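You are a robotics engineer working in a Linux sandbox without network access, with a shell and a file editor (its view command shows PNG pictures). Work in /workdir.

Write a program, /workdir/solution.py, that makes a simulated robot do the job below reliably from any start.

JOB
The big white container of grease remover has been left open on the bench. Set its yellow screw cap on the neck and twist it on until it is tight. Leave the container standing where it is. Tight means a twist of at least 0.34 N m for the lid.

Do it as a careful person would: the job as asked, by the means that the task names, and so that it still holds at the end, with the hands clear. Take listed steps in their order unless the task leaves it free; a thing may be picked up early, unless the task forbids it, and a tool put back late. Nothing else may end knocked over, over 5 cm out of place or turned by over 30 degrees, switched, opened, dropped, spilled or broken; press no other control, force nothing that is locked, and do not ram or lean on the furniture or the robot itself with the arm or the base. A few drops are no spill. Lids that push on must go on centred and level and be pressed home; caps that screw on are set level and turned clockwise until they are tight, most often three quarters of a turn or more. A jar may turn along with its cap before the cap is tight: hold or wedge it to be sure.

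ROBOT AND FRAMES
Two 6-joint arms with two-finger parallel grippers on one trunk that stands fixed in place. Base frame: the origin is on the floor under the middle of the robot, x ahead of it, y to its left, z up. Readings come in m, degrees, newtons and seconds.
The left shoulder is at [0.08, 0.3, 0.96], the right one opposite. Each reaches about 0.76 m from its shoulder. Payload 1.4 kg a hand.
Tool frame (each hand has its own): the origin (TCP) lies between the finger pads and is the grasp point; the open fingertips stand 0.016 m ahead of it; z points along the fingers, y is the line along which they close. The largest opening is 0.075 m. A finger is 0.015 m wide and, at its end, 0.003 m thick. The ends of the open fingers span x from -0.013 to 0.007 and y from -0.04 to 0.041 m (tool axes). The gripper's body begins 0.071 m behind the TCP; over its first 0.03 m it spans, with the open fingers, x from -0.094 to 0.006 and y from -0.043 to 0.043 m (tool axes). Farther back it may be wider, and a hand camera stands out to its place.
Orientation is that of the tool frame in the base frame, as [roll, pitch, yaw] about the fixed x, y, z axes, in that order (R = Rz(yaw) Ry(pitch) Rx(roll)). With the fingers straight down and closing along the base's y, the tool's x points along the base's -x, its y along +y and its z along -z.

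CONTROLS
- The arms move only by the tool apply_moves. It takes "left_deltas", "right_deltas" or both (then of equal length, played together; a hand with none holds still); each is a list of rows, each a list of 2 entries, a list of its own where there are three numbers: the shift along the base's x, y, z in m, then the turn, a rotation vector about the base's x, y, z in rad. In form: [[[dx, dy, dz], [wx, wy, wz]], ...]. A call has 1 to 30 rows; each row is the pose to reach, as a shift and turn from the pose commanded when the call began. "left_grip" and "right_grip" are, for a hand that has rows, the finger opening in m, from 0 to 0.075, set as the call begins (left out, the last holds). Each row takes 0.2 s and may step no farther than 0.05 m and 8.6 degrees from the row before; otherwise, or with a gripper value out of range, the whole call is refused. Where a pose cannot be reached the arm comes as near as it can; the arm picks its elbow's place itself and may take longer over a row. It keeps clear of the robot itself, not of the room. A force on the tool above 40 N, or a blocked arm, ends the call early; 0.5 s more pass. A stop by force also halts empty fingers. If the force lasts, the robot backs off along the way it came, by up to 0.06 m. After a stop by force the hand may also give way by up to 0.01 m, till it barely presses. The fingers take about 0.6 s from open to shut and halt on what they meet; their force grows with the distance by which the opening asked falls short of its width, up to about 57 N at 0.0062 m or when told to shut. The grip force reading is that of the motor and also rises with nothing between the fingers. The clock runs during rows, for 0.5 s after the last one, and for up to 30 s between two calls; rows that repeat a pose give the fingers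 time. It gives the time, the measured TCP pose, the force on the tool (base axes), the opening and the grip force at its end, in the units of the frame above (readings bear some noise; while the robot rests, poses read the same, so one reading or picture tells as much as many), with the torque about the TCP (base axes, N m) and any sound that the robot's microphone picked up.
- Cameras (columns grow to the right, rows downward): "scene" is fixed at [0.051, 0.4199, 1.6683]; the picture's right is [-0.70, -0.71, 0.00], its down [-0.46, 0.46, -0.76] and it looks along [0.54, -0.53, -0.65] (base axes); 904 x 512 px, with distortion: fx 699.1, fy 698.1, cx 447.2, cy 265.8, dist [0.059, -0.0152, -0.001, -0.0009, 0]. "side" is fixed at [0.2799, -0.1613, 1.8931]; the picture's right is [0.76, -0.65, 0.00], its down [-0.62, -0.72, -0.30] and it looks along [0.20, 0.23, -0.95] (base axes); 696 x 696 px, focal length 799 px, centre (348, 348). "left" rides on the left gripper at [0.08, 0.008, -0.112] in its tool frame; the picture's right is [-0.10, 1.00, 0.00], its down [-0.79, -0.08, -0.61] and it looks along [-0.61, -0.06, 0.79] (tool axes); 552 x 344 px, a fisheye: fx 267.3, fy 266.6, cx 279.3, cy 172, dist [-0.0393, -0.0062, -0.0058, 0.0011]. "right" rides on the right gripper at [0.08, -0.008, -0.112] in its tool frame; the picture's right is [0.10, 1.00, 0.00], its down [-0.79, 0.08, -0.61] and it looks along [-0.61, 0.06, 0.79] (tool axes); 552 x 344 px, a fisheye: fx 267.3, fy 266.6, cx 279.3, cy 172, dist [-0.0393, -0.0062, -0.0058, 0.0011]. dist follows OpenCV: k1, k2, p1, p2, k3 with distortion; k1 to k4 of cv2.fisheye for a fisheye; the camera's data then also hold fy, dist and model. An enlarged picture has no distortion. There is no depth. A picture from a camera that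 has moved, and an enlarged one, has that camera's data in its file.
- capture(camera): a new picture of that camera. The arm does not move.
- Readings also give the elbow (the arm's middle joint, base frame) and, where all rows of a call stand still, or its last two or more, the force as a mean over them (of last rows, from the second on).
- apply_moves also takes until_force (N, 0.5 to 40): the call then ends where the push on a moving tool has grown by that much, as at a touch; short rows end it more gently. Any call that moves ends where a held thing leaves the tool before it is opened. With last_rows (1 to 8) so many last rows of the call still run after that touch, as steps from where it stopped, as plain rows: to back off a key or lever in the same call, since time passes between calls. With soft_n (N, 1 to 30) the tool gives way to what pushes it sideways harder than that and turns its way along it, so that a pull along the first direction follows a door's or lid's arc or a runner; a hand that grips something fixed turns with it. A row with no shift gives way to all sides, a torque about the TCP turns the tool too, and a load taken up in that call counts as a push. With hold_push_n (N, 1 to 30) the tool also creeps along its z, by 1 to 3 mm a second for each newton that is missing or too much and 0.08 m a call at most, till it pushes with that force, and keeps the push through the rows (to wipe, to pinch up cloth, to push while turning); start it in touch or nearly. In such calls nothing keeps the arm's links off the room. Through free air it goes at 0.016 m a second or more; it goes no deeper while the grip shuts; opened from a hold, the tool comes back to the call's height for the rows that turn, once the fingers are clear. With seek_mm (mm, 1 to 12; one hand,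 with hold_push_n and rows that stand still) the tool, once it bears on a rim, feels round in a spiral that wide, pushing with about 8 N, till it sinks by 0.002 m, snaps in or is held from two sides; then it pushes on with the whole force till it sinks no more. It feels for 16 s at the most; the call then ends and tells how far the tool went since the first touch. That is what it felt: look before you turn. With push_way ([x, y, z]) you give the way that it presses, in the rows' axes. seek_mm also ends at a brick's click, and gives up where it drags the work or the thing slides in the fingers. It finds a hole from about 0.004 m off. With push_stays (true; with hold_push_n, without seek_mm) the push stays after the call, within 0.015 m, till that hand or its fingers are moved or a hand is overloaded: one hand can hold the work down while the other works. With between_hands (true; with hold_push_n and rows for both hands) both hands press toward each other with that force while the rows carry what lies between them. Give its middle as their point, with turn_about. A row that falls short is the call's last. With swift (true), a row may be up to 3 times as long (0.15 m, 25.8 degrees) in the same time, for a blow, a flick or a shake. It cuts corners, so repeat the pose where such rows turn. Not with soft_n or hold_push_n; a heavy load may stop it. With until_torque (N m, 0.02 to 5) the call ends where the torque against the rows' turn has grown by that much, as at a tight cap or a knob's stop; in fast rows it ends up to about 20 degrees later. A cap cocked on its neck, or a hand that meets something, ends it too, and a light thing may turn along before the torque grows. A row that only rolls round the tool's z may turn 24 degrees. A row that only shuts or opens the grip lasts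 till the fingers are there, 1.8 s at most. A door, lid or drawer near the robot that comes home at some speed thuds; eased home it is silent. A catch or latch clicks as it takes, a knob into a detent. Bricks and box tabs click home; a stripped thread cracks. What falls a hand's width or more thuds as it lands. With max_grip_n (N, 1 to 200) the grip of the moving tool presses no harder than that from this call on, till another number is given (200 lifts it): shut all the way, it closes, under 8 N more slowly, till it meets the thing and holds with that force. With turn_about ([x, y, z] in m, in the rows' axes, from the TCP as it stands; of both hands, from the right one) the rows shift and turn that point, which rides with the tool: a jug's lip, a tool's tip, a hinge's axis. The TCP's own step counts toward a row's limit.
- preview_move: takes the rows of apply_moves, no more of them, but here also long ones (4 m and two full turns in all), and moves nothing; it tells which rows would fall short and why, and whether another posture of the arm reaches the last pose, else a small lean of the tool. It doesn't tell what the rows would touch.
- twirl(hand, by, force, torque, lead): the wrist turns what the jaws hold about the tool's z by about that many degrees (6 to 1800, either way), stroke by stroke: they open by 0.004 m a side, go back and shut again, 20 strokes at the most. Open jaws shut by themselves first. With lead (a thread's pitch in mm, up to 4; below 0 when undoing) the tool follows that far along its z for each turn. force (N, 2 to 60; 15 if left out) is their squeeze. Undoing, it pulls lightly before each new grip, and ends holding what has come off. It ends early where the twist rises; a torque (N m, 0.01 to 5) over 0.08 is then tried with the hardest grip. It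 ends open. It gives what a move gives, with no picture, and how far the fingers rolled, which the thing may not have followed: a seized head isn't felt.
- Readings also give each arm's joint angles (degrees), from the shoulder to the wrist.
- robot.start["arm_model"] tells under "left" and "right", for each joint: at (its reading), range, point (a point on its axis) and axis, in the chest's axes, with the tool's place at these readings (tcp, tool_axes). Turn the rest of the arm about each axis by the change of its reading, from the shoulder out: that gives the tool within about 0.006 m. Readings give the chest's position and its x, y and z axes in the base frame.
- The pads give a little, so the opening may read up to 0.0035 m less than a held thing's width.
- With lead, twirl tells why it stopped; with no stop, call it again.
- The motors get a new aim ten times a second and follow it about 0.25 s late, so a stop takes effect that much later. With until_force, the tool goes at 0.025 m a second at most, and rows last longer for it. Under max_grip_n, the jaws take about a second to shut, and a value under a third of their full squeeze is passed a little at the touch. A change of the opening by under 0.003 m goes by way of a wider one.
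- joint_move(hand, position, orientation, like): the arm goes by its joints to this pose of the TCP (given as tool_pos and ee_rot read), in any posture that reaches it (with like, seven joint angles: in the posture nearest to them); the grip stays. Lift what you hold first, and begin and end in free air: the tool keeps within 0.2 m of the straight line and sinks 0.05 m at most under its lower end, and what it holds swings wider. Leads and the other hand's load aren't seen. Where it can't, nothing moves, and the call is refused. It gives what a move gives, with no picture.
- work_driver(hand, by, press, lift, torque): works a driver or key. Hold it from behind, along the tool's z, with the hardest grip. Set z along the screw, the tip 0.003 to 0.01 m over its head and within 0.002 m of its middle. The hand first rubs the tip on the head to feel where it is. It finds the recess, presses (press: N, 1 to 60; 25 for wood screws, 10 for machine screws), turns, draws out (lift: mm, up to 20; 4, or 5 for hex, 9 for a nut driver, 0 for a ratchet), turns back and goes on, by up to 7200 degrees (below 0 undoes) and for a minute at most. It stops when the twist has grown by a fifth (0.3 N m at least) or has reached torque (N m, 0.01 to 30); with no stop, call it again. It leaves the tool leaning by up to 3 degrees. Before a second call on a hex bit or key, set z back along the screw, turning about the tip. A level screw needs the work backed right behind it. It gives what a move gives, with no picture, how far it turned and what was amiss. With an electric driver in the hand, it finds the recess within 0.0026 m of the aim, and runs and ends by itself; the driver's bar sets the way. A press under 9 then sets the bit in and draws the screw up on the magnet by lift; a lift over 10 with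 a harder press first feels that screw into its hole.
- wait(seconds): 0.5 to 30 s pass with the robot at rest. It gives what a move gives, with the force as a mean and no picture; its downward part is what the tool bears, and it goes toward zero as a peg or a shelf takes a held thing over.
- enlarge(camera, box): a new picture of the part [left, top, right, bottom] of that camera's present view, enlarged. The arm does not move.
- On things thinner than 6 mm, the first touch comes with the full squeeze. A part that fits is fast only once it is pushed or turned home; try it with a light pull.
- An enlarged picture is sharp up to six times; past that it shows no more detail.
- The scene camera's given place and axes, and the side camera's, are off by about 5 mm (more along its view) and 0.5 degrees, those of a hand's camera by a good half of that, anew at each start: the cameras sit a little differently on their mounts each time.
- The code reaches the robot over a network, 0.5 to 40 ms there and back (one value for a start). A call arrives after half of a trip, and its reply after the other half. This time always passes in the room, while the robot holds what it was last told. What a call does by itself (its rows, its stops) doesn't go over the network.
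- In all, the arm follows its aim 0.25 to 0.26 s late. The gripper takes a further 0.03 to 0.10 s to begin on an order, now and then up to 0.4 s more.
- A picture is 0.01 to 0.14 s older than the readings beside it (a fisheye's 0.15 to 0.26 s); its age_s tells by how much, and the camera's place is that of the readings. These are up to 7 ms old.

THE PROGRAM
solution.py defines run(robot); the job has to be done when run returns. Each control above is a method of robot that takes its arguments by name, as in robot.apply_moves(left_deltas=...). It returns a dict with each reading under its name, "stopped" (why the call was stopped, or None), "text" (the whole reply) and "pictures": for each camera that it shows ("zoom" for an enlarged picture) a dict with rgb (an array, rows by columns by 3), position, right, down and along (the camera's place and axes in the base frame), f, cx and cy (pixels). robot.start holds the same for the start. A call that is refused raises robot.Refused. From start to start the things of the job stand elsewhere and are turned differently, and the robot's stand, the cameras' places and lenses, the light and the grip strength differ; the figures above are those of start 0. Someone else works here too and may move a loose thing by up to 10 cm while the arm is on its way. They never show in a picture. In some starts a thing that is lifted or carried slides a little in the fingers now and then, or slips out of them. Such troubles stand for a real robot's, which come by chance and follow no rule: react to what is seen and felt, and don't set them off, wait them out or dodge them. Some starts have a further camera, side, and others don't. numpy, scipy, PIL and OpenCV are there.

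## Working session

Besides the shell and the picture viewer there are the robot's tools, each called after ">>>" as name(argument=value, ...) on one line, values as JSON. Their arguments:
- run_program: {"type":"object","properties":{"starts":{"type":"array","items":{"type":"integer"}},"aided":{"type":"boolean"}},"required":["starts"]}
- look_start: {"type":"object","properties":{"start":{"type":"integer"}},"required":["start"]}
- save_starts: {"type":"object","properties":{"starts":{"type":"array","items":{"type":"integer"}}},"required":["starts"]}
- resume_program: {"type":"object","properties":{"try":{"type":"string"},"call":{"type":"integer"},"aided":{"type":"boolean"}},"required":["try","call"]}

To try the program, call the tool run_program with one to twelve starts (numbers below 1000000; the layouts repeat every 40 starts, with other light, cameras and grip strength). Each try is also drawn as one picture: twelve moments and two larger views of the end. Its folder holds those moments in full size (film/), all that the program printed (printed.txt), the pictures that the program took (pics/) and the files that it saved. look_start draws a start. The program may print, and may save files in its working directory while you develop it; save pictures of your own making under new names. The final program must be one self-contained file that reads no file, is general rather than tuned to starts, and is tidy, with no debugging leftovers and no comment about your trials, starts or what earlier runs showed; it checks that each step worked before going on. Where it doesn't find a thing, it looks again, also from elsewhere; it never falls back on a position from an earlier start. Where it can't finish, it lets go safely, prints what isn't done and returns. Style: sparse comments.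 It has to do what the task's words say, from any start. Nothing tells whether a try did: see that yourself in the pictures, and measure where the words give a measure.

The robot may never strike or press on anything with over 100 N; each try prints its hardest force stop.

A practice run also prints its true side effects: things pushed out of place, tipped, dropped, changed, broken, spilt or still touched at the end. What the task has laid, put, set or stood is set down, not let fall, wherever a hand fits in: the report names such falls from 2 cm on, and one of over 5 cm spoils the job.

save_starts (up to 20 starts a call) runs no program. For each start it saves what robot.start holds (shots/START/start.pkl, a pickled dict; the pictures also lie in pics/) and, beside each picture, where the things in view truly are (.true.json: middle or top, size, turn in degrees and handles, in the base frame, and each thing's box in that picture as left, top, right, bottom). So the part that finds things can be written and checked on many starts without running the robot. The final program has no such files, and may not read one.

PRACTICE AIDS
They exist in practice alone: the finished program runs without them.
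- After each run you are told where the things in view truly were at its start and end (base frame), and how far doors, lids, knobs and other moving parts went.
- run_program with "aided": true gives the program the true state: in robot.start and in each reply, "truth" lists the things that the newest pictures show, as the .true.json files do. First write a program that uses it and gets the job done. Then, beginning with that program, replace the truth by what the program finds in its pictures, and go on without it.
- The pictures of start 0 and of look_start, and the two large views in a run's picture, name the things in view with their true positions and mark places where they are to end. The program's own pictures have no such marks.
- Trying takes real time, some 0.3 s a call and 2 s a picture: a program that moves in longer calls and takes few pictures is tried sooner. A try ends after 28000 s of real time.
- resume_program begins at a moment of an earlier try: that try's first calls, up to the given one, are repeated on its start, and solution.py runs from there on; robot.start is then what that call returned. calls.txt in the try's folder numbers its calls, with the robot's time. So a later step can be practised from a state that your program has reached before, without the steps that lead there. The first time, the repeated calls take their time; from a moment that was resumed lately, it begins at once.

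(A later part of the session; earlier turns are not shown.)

```bash
cd /workdir; echo == 150; grep -vE "^t[0-9]+ |twist" runs/043_start150/log.txt | tail -32 | cut -c1-170; echo == 180; head -8 runs/043_start180/log.txt | cut -c1-170; echo == 238; grep -E "> held|Setback|> plan|> neck left|> neck right" runs/043_start238/log.txt | cut -c1-200 | head -50; ls runs/043_start150/pics | grep png | tail -24 | tr '\n' ' '
```

```text
== 150
  > idle [0.06 0.09 0.07 0.   0.1  0.04 0.1 ]
  > own left True 0.92 [0.6197 0.2385 1.0765] d [ 15.3  -2.7 -15.2] tilt [-0.   0.1]
  > own left True 0.85 [0.6205 0.2402 1.0769] d [ 13.9  -1.1 -13.6] tilt [ 0.3 -0.1]
  > stroke 60.74332475809932 0.017619047619047628 0.0 False
  > own left True 0.91 [0.6195 0.2389 1.0765] d [ 12.7  -0.4 -14.2] tilt [0.  0.1]
  > own left True 0.91 [0.6205 0.2403 1.0763] d [ 13.7  -0.  -13. ] tilt [0.3 0.1]
  > stroke 121.14346645949423 0.04761904761904762 0.0 False
  > own left True 0.91 [0.6194 0.239  1.0757] d [ 13.4  -0.9 -14.7] tilt [0.1 0.2]
  > own left True 0.92 [0.6206 0.2404 1.0756] d [ 13.   -0.1 -14. ] tilt [0.4 0. ]
  > stroke 181.34277626759274 0.030952380952380953 0.0 False
  > own left True 0.88 [0.6196 0.2389 1.075 ] d [ 13.5  -0.8 -15.7] tilt [0.  0.1]
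  > own left True 0.91 [0.6207 0.2405 1.075 ] d [ 12.6  -0.5 -13.4] tilt [0.4 0.3]
  > stroke 241.94122736323413 0.05428571428571429 0.0 False
  > own left True 0.88 [0.6192 0.2388 1.0744] d [ 12.5  -1.6 -14. ] tilt [0.3 0.1]
  > own left True 0.92 [0.6205 0.2406 1.0743] d [ 12.5  -1.3 -13.9] tilt [ 0.3 -0. ]
  > stroke 263.2282693606389 0.46761904761904766 21.0 True
  > held True [0.93 0.95] [-1.1 -2.3  5.6] tilt [ 0.3 -0.4] 0.5 err 0.23 surprise [-1.1 -2.3 -1.4] 0.5 lid rel[0 0 5] y22.0 t0 jug[0.622 0.248] y73.0 t0
  > jug scene 0.32 [0.6225 0.225  1.071 ] 72 False
  > neck scene [0.6456 0.1525 1.1149] [-0.      0.0003  1.    ] 0.46
  > jug scene 0.27 [0.855 0.41  1.071] 240 False
  > neck scene [0.8594 0.3341 1.1074] [-0.0005 -0.0001  1.    ] 0.51
  > jug scene 0.38 [0.62  0.23  1.071] 72 False
  > neck scene [0.6449 0.1546 1.1135] [-0.      0.0001  1.    ] 0.56
  > jug scene 0.43 [0.6199 0.2345 1.071 ] 84 True
  > jug left 0.51 [0.6303 0.2427 1.071 ] 60 True
  > jug left 0.53 [0.6326 0.2484 1.071 ] 66 True
  > jug right 0.54 [0.6071 0.2247 1.071 ] 54 True
  > jug right 0.27 [ 0.67   -0.1575  1.041 ] 150 False
  > neck right [ 0.7026 -0.1552  1.0048] [ 0.1008 -0.0193  0.9947] 0.44
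  > jug right 0.27 [ 0.6575 -0.1575  1.056 ] 150 False
  > neck right [ 0.7021 -0.1552  1.0054] [ 0.1086 -0.0249  0.9938] 0.45
Giving up: the cap is not to be seen.
== 180
  > jug scene 0.52 [0.745  0.0775 1.071 ] 72 False
  > neck scene [0.7284 0.0916 1.086 ] [-0.0004  0.0005  1.    ] 0.9
  > survey 0.5520000000000003 [0.7433 0.0792 1.071 ] 72 False [ 0.7599 -0.1439  0.811 ] ['scene']
  > plan left 2 None
Setback: the hands have no room to grip the cap.
  > jug scene 0.52 [0.745  0.0775 1.071 ] 72 False
  > neck scene [0.7434 0.0791 1.0709] [-0.0003  0.0004  1.    ] 0.89
  > survey 0.5520000000000003 [0.7433 0.0792 1.071 ] 72 False [ 0.7597 -0.1437  0.811 ] ['scene']
== 238
  > plan left 2 None
  > plan left 2 -4.379211660498434
  > neck right [0.7556 0.1405 1.0753] [ 0.0032 -0.0132  0.9999] 0.96
  > neck right [0.7489 0.1461 1.0714] [-0.0001  0.001   1.    ] 0.97
  > neck right [0.7498 0.1466 1.0709] [0.     0.0002 1.    ] 0.95
  > held True [0.   0.68] [-79.   18.9  46.2] tilt [2.1 0.5] 2.1 err 4.33 surprise [-3.2 -1.8 -7.3] 1.9 lid rel[-80 12 48] y-93.0 t3 jug[0.741 0.153] y124.0 t0
  > held True [0.06 0.6 ] [ 3.1  0.2 34.8] tilt [ 1.1 -0.5] 1.2 err 0.39 surprise [ 3.8  0.3 -1.6] 1.3 lid rel[0 -8 39] y-93.0 t2 jug[0.741 0.153] y124.0 t0
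  > held True [0.06 0.58] [ 0.   2.2 25.3] tilt [ 0.5 -0.6] 0.7 err 0.5 surprise [ 0.1  1.5 -1.8] 0.6 lid rel[-3 -6 30] y-93.0 t2 jug[0.741 0.153] y124.0 t0
  > held True [0.06 0.59] [ 0.3  1.8 30.4] tilt [-0.   0.4] 0.4 err 0.42 surprise [0.  1.2 0.5] 0.2 lid rel[-2 -7 35] y-93.0 t3 jug[0.741 0.153] y124.0 t0
  > held True [0.07 0.6 ] [ 0.2  1.8 32.2] tilt [-0.1  0.2] 0.2 err 0.39 surprise [0.3 0.5 0.4] 0.3 lid rel[-2 -7 37] y-93.0 t3 jug[0.741 0.153] y124.0 t0
  > held True [0.07 0.58] [ 0.2  1.8 31.9] tilt [-0.4 -0.7] 0.8 err 0.43 surprise [ 0.1  0.7 -0.1] 0.9 lid rel[-3 -7 37] y-93.0 t3 jug[0.741 0.153] y124.0 t0
  > held True [0.05 0.6 ] [ 0.8  2.  17.8] tilt [-0.6 -0.2] 0.7 err 0.45 surprise [ 0.1  0.9 -0.6] 0.9 lid rel[-2 -8 24] y-93.0 t4 jug[0.741 0.153] y124.0 t0
  > held True [0.05 0.62] [ 0.6  2.2 17.6] tilt [-1.2 -0.1] 1.2 err 0.48 surprise [ 0.8  1.1 -1.7] 0.5 lid rel[-3 -9 25] y-91.0 t4 jug[0.741 0.153] y124.0 t0
  > held True [0.03 0.6 ] [ -1.8 -10.4  25.1] tilt [-2.5  3.6] 4.3 err 0.9 surprise [ -2.4 -12.1   5.8] 3.3 lid rel[-2 -10 25] y-91.0 t5 jug[0.741 0.153] y124.0 t0
  > held True [0.05 0.62] [ 1.4  1.7 17.4] tilt [-2.5  0. ] 2.5 err 0.53 surprise [ 0.7  1.6 -0.1] 0.9 lid rel[-2 -10 25] y-91.0 t5 jug[0.741 0.153] y124.0 t0
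  > held True [0.03 0.62] [ 1.3  1.2 38.8] tilt [-0.7 -0.3] 0.7 err 0.55 surprise [ 1.   0.8 -1.5] 0.6 lid rel[-2 -10 46] y-91.0 t4 jug[0.741 0.153] y124.0 t0
  > held True [0.05 0.63] [ 0.6  1.7 28.8] tilt [ 0.5 -0.2] 0.5 err 0.45 surprise [ 0.5  1.1 -1. ] 0.5 lid rel[-3 -10 36] y-91.0 t4 jug[0.741 0.153] y124.0 t0
  > held True [0.05 0.63] [ 0.3  1.8 27.8] tilt [ 0.6 -0.3] 0.7 err 0.45 surprise [-0.1  0.9  0.1] 0.1 lid rel[-3 -10 35] y-91.0 t4 jug[0.741 0.153] y124.0 t0
  > held True [0.04 0.64] [ 0.2  1.9 27.6] tilt [ 0.3 -0.1] 0.3 err 0.45 surprise [ 0.2  0.8 -0.1] 0.1 lid rel[-3 -11 35] y-91.0 t4 jug[0.741 0.153] y124.0 t0
  > held True [0.05 0.63] [ 0.3  1.8 29.3] tilt [0.2 0.1] 0.2 err 0.43 surprise [ 0.1  0.  -0.4] 0.0 lid rel[-3 -11 37] y-91.0 t4 jug[0.741 0.153] y124.0 t0
  > held True [0.   0.63] [ 0.4  0.5 17.2] tilt [-0.8  0.4] 0.9 err 4.65 surprise [-0.4 -0.5  1.1] 0.4 lid rel[-3 -12 25] y-91.0 t5 jug[0.741 0.153] y124.0 t0
Setback: the cap in the hand is not clearly seen.
  > plan left 2 2.136814144383262
  > neck right [0.7297 0.1552 1.0749] [-0.0017 -0.005   1.    ] 0.93
  > neck right [0.7491 0.1471 1.0709] [ 0.0002 -0.0007  1.    ] 0.93
  > neck right [0.7491 0.1466 1.0711] [0.0024 0.0009 1.    ] 0.9
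  > held True [0.   0.76] [-81.6  16.4  40.9] tilt [3.  0.5] 3.1 err 5.14 surprise [-2.2 -5.5 -4.5] 2.1 lid rel[-81 16 41] y-93.0 t3 jug[0.741 0.153] y124.0 t0
  > held True [0.   0.71] [ 1.7 -4.2 55.6] tilt [1.2 2.1] 2.4 err 7.07 surprise [ 1.8 -3.5 -2.9] 2.3 lid rel[1 -4 55] y-93.0 t2 jug[0.741 0.153] y124.0 t0
Setback: the cap in the hand is not clearly seen.
  > plan left 2 0.9421282934476096
  > neck right [0.7329 0.1604 1.0815] [ 0.004  -0.0172  0.9998] 0.95
  > neck right [0.7486 0.1456 1.0719] [-0.      0.0035  1.    ] 0.96
  > neck right [0.7496 0.1475 1.07  ] [ 0.0004 -0.0023  1.    ] 0.95
  > held True [0.  0.7] [-77.6  15.6  45.5] tilt [3.3 0.8] 3.4 err 7.09 surprise [-1.1 -4.  -7.1] 1.4 lid rel[-78 13 48] y-88.0 t3 jug[0.741 0.153] y124.0 t0
  > held True [0.   0.65] [ 2.5 -4.9 52.6] tilt [0.3 1.7] 1.7 err 9.77 surprise [ 2.  -4.1 -3.9] 1.7 lid rel[2 -5 53] y-88.0 t2 jug[0.741 0.153] y124.0 t0
Setback: the cap in the hand is not clearly seen.
  > plan left 2 -2.601775992172527
  > neck right [0.732  0.1608 1.0873] [-0.0049 -0.0235  0.9997] 0.95
  > neck right [0.7491 0.147  1.071 ] [0.0002 0.0004 1.    ] 0.95
  > neck right [0.7493 0.147  1.0706] [ 0.0008 -0.0005  1.    ] 0.93
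  > held True [0.   0.69] [-80.7  12.8  44.8] tilt [0.8 0.3] 0.9 err 6.15 surprise [-2.4 -6.9 -4.8] 1.5 lid rel[-81 13 45] y-88.0 t1 jug[0.741 0.153] y124.0 t0
  > held True [0.   0.65] [ 2.5 -1.3 52.4] tilt [1.9 1.3] 2.3 err 2.1 surprise [ 2.6 -2.4 -5.2] 2.6 lid rel[0 -7 55] y-88.0 t3 jug[0.741 0.153] y124.0 t0
  > held True [0.05 0.66] [ 0.6  1.6 36.1] tilt [ 0.4 -0.2] 0.5 err 0.4 surprise [ 0.8  3.  -2.4] 0.5 lid rel[-3 -6 39] y-89.0 t1 jug[0.741 0.153] y124.0 t0
  > held True [0.06 0.66] [ 0.   1.9 33. ] tilt [ 0.2 -0.1] 0.2 err 0.36 surprise [ 0.1  1.6 -0.2] 0.2 lid rel[-3 -6 36] y-88.0 t1 jug[0.741 0.153] y124.0 t0
  > held True [0.06 0.66] [ 0.2  1.8 31.3] tilt [-0.  -0.1] 0.1 err 0.38 surprise [0.1 0.2 0.5] 0.1 lid rel[-3 -6 35] y-88.0 t1 jug[0.741 0.153] y124.0 t0
  > held True [0.06 0.66] [ 0.4  1.7 31. ] tilt [-0.  -0.1] 0.1 err 0.38 surprise [0.  0.2 0. ] 0.1 lid rel[-3 -6 35] y-88.0 t1 jug[0.741 0.153] y124.0 t0
  > held True [0.06 0.67] [ 0.7  1.5 30.9] tilt [-0.1 -0.1] 0.1 err 0.38 surprise [ 0.3 -0.1 -0.1] 0.1 lid rel[-3 -6 35] y-88.0 t1 jug[0.741 0.153] y124.0 t0
  > held True [0.   0.64] [-1.4 -6.2 23. ] tilt [-0.8  1. ] 1.3 err 10.24 surprise [-3.2 -7.   3.4] 1.1 lid rel[-2 -6 24] y-88.0 t2 jug[0.741 0.153] y124.0 t0
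Setback: the cap in the hand is not clearly seen.
  > plan left 2 -2.973733143745015
190_left.png 191_zoom.png 213_left.png 214_zoom.png 217_left.png 218_zoom.png 240_left.png 241_zoom.png 245_left.png 246_zoom.png 266_zoom.png 267_zoom.png 270_scene.png 272_zoom.png 273_zoom.png 276_scene.png 278_zoom.png 281_scene.png 286_left.png 291_left.png 296_right.png 300_right.png 301_zoom.png 303_zoom.png 
```

```bash
cd /workdir && ls && wc -l src/*.py && cat src/10_base.py src/20_view.py src/30_neck.py src/35_jug.py
```

```text
dev
pics
runs
shots
solution.py
src
start0
   95 src/10_base.py
  117 src/20_view.py
   81 src/30_neck.py
   67 src/35_jug.py
  140 src/40_cap.py
  302 src/50_arm.py
   79 src/60_room.py
  175 src/70_plan.py
  163 src/75_scout.py
  105 src/78_turn.py
  263 src/80_job.py
 1587 total
"""Screw the yellow cap onto the grease remover container.

The neck is too high and far for a grip from above, so the cap is held from the side. The hand
camera then hangs below the fingers, which is why the cap is first set down near the bench's edge.
The free hand's camera watches the neck while the cap is seated; it is then turned stroke by stroke.
"""
from contextlib import suppress
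from functools import cached_property

import cv2
import numpy as np
from scipy.ndimage import map_coordinates, maximum_filter
from scipy.optimize import least_squares
from scipy.spatial import ConvexHull
from scipy.spatial.transform import Rotation

UP = np.array([0.0, 0.0, 1.0])
BENCH_Z = 0.80
MOUTH_Z = BENCH_Z + 0.271
NECK_RADIUS = 0.021
CAP_RADIUS = 0.024
CAP_HEIGHT = 0.022
CAP_ON_BENCH = BENCH_Z + CAP_HEIGHT / 2
CAP_ON_THREAD = 0.023  # the cap's middle above the mouth where it first meets the thread
CAP_SEATED = 0.007  # and where it has slid down over it
WIDE_OPEN = 0.075
GRIP_FORCE = 45
TIGHT = 0.34


class Trouble(Exception):
    """The job cannot go on."""


class Setback(Exception):
    """A step went wrong; it is worth looking again and starting over."""


def norm(v):
    return np.linalg.norm(v, axis=-1)


def unit(v):
    return v / (norm(v)[..., None] + 1e-12)


def rot(vector):
    return Rotation.from_rotvec(vector).as_matrix()


def rotvec(matrix):
    return Rotation.from_matrix(matrix.reshape(-1, 3, 3)).as_rotvec().reshape(matrix.shape[:-1])


def turn_between(a, b):
    axis = np.cross(a, b)
    return rot(unit(axis) * np.arctan2(norm(axis), a @ b))


def angle_between(a, b):
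    return np.degrees(np.arctan2(norm(np.cross(a, b)), a @ b))


def heading(degrees):
    angle = np.radians(degrees)
    return np.stack([np.cos(angle), np.sin(angle), np.zeros_like(angle)], -1)


def bearing(vector):
    return np.degrees(np.arctan2(vector[..., 1], vector[..., 0]))


def tool_axes(yaw, pitch):
    """Fingers along the heading yaw, dipped by pitch, closing level, camera below."""
    yaw, dip = np.broadcast_arrays(yaw, np.radians(pitch))
    z = heading(yaw) * np.cos(dip)[..., None] - UP * np.sin(dip)[..., None]
    y = heading(yaw + 90)
    return np.stack([np.cross(y, z), y, z], -1)


def grid(*values):
    return [column.ravel() for column in np.meshgrid(*values, indexing="ij")]


def circle(axis, count):
    u = unit(np.cross(axis, [0.0, 1.0, 0.0] if abs(axis[1]) < 0.9 else [1.0, 0.0, 0.0]))
    a = np.linspace(0, 2 * np.pi, count, endpoint=False)[:, None]
    return np.cos(a) * u + np.sin(a) * np.cross(axis, u)


def tipped(axis, lean):
    """The axis leant by two small angles."""
    return unit(axis + lean @ circle(axis, 4)[:2])


class View:
    """A picture and the camera that took it."""

    def __init__(self, picture, on_hand=False):
        self.rgb = np.asarray(picture["rgb"])
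        self.pos = np.array(picture["position"], float)
        self.axes = Rotation.from_matrix(np.column_stack([picture[k] for k in ("right", "down", "along")])).as_matrix()
        self.focal = np.array([picture["f"], picture.get("fy", picture["f"])], float)
        self.centre = np.array([picture["cx"], picture["cy"]], float)
        self.dist = picture.get("dist")
        self.fisheye = picture.get("model") == "fisheye"
        self.size = np.array(self.rgb.shape[1::-1])
        self.on_hand, self.angle_sd = on_hand, 3.0 if on_hand else 0.5
        self.edge_maps = {}

    def moved(self, turn, shift):
        self.pos, self.axes = turn @ self.pos + shift, turn @ self.axes
        return self

    def project(self, points):
        d = (np.asarray(points) - self.pos) @ self.axes
        k = self.dist
        if self.fisheye:
            t = np.arctan2(norm(d[..., :2]), d[..., 2])[..., None]
            t = np.minimum(t, 1.4)
            xy = unit(d[..., :2]) * t * (1 + k[0] * t**2 + k[1] * t**4 + k[2] * t**6 + k[3] * t**8)
        else:
            xy = d[..., :2] / np.maximum(d[..., 2:], 1e-3)
            if k is not None:
                r = np.minimum((xy**2).sum(-1, keepdims=True), 2.0)
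                skew = np.array([k[3], k[2]])
                xy = xy * (1 + k[0] * r + k[1] * r**2 + k[4] * r**3 + 2 * (xy @ skew)[..., None]) + r * skew
        return self.centre + self.focal * xy

    def rays(self, pixels):
        xy = (np.asarray(pixels, float) - self.centre) / self.focal
        if self.dist is not None:
            undistort = cv2.fisheye.undistortPoints if self.fisheye else cv2.undistortPoints
            xy = undistort(xy.reshape(-1, 1, 2), np.eye(3), np.array(self.dist, float)).reshape(xy.shape)
        return unit(np.concatenate([xy, np.ones_like(xy[..., :1])], -1) @ self.axes.T)

    def on_level(self, pixels, z):
        ray = self.rays(pixels)
        return self.pos + ray * (z - self.pos[2]) / np.minimum(ray[..., 2:], -1e-3)

    def levelled(self, point, z):
        """A point seen here, set at its known height; a hand's camera tells its distance better than its dip."""
        return np.r_[point[:2], z] if self.on_hand else self.on_level(self.project(point), z)

    def inside(self, pixels, margin=0):
        return ((pixels >= margin) & (pixels <= self.size - 1 - margin)).all(-1)

    def pixel_size(self, point):
        uv = self.project(point + 0.001 * circle(unit(point - self.pos), 4))
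        return 0.004 / max(norm(uv[:2] - uv[2:]).sum(), 0.4)

    def grey(self, blur):
        return cv2.GaussianBlur(self.rgb.mean(2, dtype=np.float32), (0, 0), blur)

    def edges(self, blur):
        """The way that brightness rises at each pixel, of a length near 1 at any clear edge."""
        if blur not in self.edge_maps:
            self.edge_maps[blur] = edge_ways(np.log(self.grey(blur) + 25), 0.03 / blur)
        return self.edge_maps[blur]

    @cached_property
    def colours(self):
        """The red, green and blue planes without the picture's colour cast."""
        image = cv2.GaussianBlur(self.rgb.astype(np.float32), (0, 0), 0.9)
        thin = image[::6, ::6].reshape(-1, 3)
        plain = thin[(np.ptp(thin, axis=1) < 0.3 * thin.max(1)) & (thin.min(1) > 40) & (thin.max(1) < 245)]
        if len(plain) > 50:
            image /= np.median(plain / plain.mean(1, keepdims=True), 0)
        return np.moveaxis(image, -1, 0)

    @cached_property
    def yellow(self):
        r, g, b = self.colours
        return (np.minimum(r, 1.7 * g - 0.7 * b) - b - 2 * np.maximum(g - r, 0)) / (r + 12)

    def yellow_edges(self, blur):
        return edge_ways(cv2.GaussianBlur(np.clip(self.yellow, 0.05, 0.6), (0, 0), blur), 0.04 / blur)


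def edge_ways(image, faint):
    slope = np.dstack(np.gradient(image)[::-1])
    return slope / (norm(slope)[..., None] + faint)


def nearest(image, pixels):
    at = np.clip(np.rint(pixels), 0, np.array(image.shape[1::-1]) - 1).astype(int)
    return image[at[..., 1], at[..., 0]]


def sample(image, pixels):
    return map_coordinates(image, [pixels[..., 1], pixels[..., 0]], order=1, mode="nearest")


def peak_offsets(response, steps):
    """Centre of the highest peak in each row, and its height."""
    top = response.max(1, keepdims=True)
    near = np.abs(steps - steps[response.argmax(1)][:, None]) <= 3
    weight = np.maximum(response - 0.5 * top, 0) * near + 1e-12
    return (weight * steps).sum(1) / weight.sum(1), top[:, 0]


def convex_hull(pixels):
    return cv2.convexHull(pixels.astype(np.float32))[:, 0].astype(float)


def along_hull(hull, spacing):
    """Evenly spaced pixels round a convex hull, and its outward normals there."""
    sides = np.roll(hull, -1, 0) - hull
    run = np.r_[0, np.cumsum(norm(sides))]
    at = np.arange(0, run[-1], spacing)
    k = np.searchsorted(run, at, "right") - 1
    return hull[k] + unit(sides[k]) * (at - run[k])[:, None], unit(sides[k])[:, ::-1] * [1, -1]
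def wall_depth(view, centre):
    """How far down the neck's flaring inner wall shows from this view."""
    return np.interp(unit(view.pos - centre)[..., 2], [0.55, 0.92], [0.0132, 0.0095])


def neck_outline(view, centre, axis, wall, count=120):
    """Pixels and outward normals of the rim and of the inner wall's lower edge, for one centre or
    many; which of them show, and which have the dark mouth on their inner side."""
    ring = circle(axis, count)
    sight = unit(view.pos - centre)
    near = unit(np.cross(axis, np.cross(sight, axis))) @ ring.T
    wall = np.asarray(wall)[..., None]
    pixels, normals = [], []
    for middle in (centre, centre - wall * axis):
        uv = view.project(middle[..., None, :] + NECK_RADIUS * ring)
        normal = unit(np.roll(uv, -1, -2) - np.roll(uv, 1, -2))[..., ::-1] * [-1, 1]
        pixels.append(uv)
        normals.append(normal)
    rise = np.clip(sight @ axis, 0.1, 1)[..., None]
    hidden = np.minimum(0.9, 0.15 + wall * np.sqrt(1 - rise**2) / rise / (2 * NECK_RADIUS))
    every = np.ones(near.shape, bool)
    return (np.concatenate(pixels, -2), np.concatenate(normals, -2),
            np.concatenate([every, near < -hidden], -1), np.concatenate([near > 0.1, every], -1))


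def neck_likeness(view, centres, blur):
    uv, normals, seen, dark = neck_outline(view, centres, UP, wall_depth(view, centres), 28)
    along = (nearest(view.edges(blur), uv) * normals).sum(-1) * view.inside(uv)
    return (np.where(dark, along, 0.5 * np.abs(along)) * seen).sum(-1) / seen.sum(-1)


def fit_neck(view, guess, reach):
    """Middle and axis of the neck's mouth as this view has them, and the share of its outline found."""
    pixel = view.pixel_size(guess)
    blur = max(1.0, 0.0009 / pixel)
    span = np.arange(-reach, reach, 0.9 * blur * pixel)
    sights = guess - view.pos + np.column_stack(grid(span, span)) @ circle(unit(guess - view.pos), 4)[:2]
    fits = []
    for depth in (0.86, 0.93, 1.0, 1.08, 1.16) if view.on_hand else (1.0,):
        starts = view.pos + depth * sights
        fits.append(refine_neck(view, starts[neck_likeness(view, starts, blur).argmax()]))
    return max(fits, key=lambda fit: fit[2])


def refine_neck(view, start):
    pixel, sight, wall = view.pixel_size(start), unit(start - view.pos), wall_depth(view, start)
    grey = np.log(view.grey(1.0) + 25)
    spread = np.r_[[np.radians(5.0 if view.on_hand else 0.05)] * 2, 0.001, 0.03]
    x = np.zeros(6)

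    def outline(y):
        return neck_outline(view, start + y[:3], tipped(UP, y[3:5]), wall + y[5])

    for window in (0.003, 0.002, 0.0012, 0.0008):
        uv, normals, seen, dark = outline(x)
        steps = np.arange(-1, 1.001, 0.05) * max(window / pixel, 2.5)
        slope = np.gradient(sample(grey, uv[:, None] + steps[:, None] * normals[:, None]), steps, axis=1)
        offset, strength = peak_offsets(np.where(dark[:, None], slope, np.abs(slope)), steps)
        found = uv + offset[:, None] * normals
        seen &= dark | (((uv - np.roll(uv, len(uv) // 2, 0)) * normals).sum(1) > 1.5 * steps[-1])  # else the two edges mix
        weight = seen * view.inside(uv) * np.clip(strength / 0.02, 0, 1)

        def misfit(y):
            return ((found - outline(y)[0]) * normals).sum(1) * pixel / 0.0002

        x = least_squares(lambda y: np.r_[misfit(y) * weight, np.r_[y[3:], y[:3] @ sight] / spread], x, max_nfev=15,
                          x_scale=[0.001] * 3 + [0.03] * 2 + [0.001], loss=data_loss(len(uv))).x
    good = (np.abs(misfit(x)) < max(2.0, pixel / 0.0003)) & (weight > 0.3)
    return start + x[:3], tipped(UP, x[3:5]), good[seen].mean()


def data_loss(count):
    """A soft L1 loss on the first residuals and a square one on the priors after them."""
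    def loss(z):
        root = np.sqrt(1 + z[:count])
        rho = np.array([z, np.ones_like(z), np.zeros_like(z)])
        rho[:, :count] = 2 * (root - 1), 1 / root, -0.5 / root**3
        return rho
    return loss


def rounded_level(z, back, front, half_width, corner):
    ring = circle(UP, 24)
    side = np.sign(ring.round(6) + 1e-9)
    x = np.where(side[:, 0] > 0, front - corner, back + corner)
    return np.column_stack([x, side[:, 1] * (half_width - corner), np.full(24, z - MOUTH_Z + BENCH_Z)]) + corner * ring


JUG_PARTS = [
    np.vstack([rounded_level(0.004, -0.089, 0.089, 0.061, 0.022), rounded_level(0.122, -0.091, 0.091, 0.063, 0.024)]),
    np.vstack([rounded_level(0.1, -0.091, 0.035, 0.063, 0.024), rounded_level(0.207, -0.088, 0.035, 0.061, 0.022),
               rounded_level(0.232, -0.06, 0.03, 0.052, 0.012), rounded_level(0.254, -0.024, 0.024, 0.024, 0.024)]),
    np.vstack([rounded_level(0.12, 0.068, 0.09, 0.011, 0.01), rounded_level(0.218, 0.066, 0.088, 0.011, 0.01),
               rounded_level(0.243, 0.02, 0.066, 0.011, 0.01)]),
    np.vstack([rounded_level(z, -0.021, 0.021, 0.021, 0.021) for z in (0.25, 0.271)]),
]
YAWS = np.arange(0, 360, 6)


def jug_outline(view, mouth, yaw):
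    """Pixels and outward normals along the container's silhouette, its handle at the heading yaw."""
    turn = rot(UP * np.radians(yaw))
    outlines = [along_hull(convex_hull(view.project(mouth + part @ turn.T)), 0.005 / view.pixel_size(mouth)) for part in JUG_PARTS]
    pixels, normals = map(np.vstack, zip(*outlines))
    depth = np.array([(pixels @ normal.T - (edge * normal).sum(1)).max(1) for edge, normal in outlines])
    shown = depth.min(0) > -1.0
    return pixels[shown], normals[shown]


def silhouette_likeness(view, mouth, yaw):
    uv, normals = jug_outline(view, mouth, yaw)
    pixel = view.pixel_size(mouth)
    across = uv[:, None] + np.linspace(-0.004, 0.004, 5)[:, None] / pixel * normals[:, None]
    fall = -(nearest(view.edges(1.2), across) * normals[:, None]).sum(-1)
    return ((np.maximum(fall, -0.4 * fall) ** 2).max(1) * view.inside(uv)).mean()


def pale_shoulder(view, mouth):
    """Share of the surface round the neck that is as pale as the container."""
    toward = unit((view.pos - mouth) * [1, 1, 0])
    ring = circle(UP, 36)
    ring = ring[ring @ toward > -0.2]
    points = mouth + np.vstack([0.028 * ring - 0.018 * UP, 0.04 * ring - 0.028 * UP])
    colours = nearest(view.rgb, view.project(points)).astype(float)
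    return np.mean((colours.min(1) > 1.05 * np.median(view.rgb[::8, ::8])) & (np.ptp(colours, axis=1) < 0.25 * colours.max(1)))


def neck_candidates(view, low, high):
    """Places over a box of the bench where this view may show the open neck: (likeness, mouth), the best first."""
    levels = MOUTH_Z + np.array([-0.03, -0.015, 0, 0.015, 0.03] if view.on_hand else [0])
    places = np.stack(np.meshgrid(np.arange(low[0], high[0], 0.0025), np.arange(low[1], high[1], 0.0025), levels), -1)
    blur = round(max(1.0, 0.0014 / view.pixel_size(places.mean((0, 1, 2)))), 1)
    likeness = np.array([neck_likeness(view, row, blur) for row in places])
    peaks = (likeness == maximum_filter(likeness, (9, 9, 1))) & (likeness > 0.15)
    found = [(like * pale_shoulder(view, mouth), mouth) for like, mouth in zip(likeness[peaks], places[peaks])]
    return sorted(found, key=lambda candidate: -candidate[0])


def jug_sightings(view, low, high):
    """Ways that this view may show the container: (score, mouth, likeness by yaw, whether capped), the best first."""
    candidates = [(like, mouth, False) for like, mouth in neck_candidates(view, low, high)[:4]]
    for fit in cap_sightings(view, low, high, MOUTH_Z + CAP_SEATED):
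        candidates.append((fit.share, view.levelled(fit.centre, MOUTH_Z + CAP_SEATED) - CAP_SEATED * UP, True))
    sightings = []
    for like, mouth, capped in candidates:
        by_yaw = np.array([silhouette_likeness(view, mouth, yaw) for yaw in YAWS])
        sightings.append((np.sqrt(like * by_yaw.max()), mouth, by_yaw, capped))
    return sorted(sightings, key=lambda sighting: -sighting[0])
```

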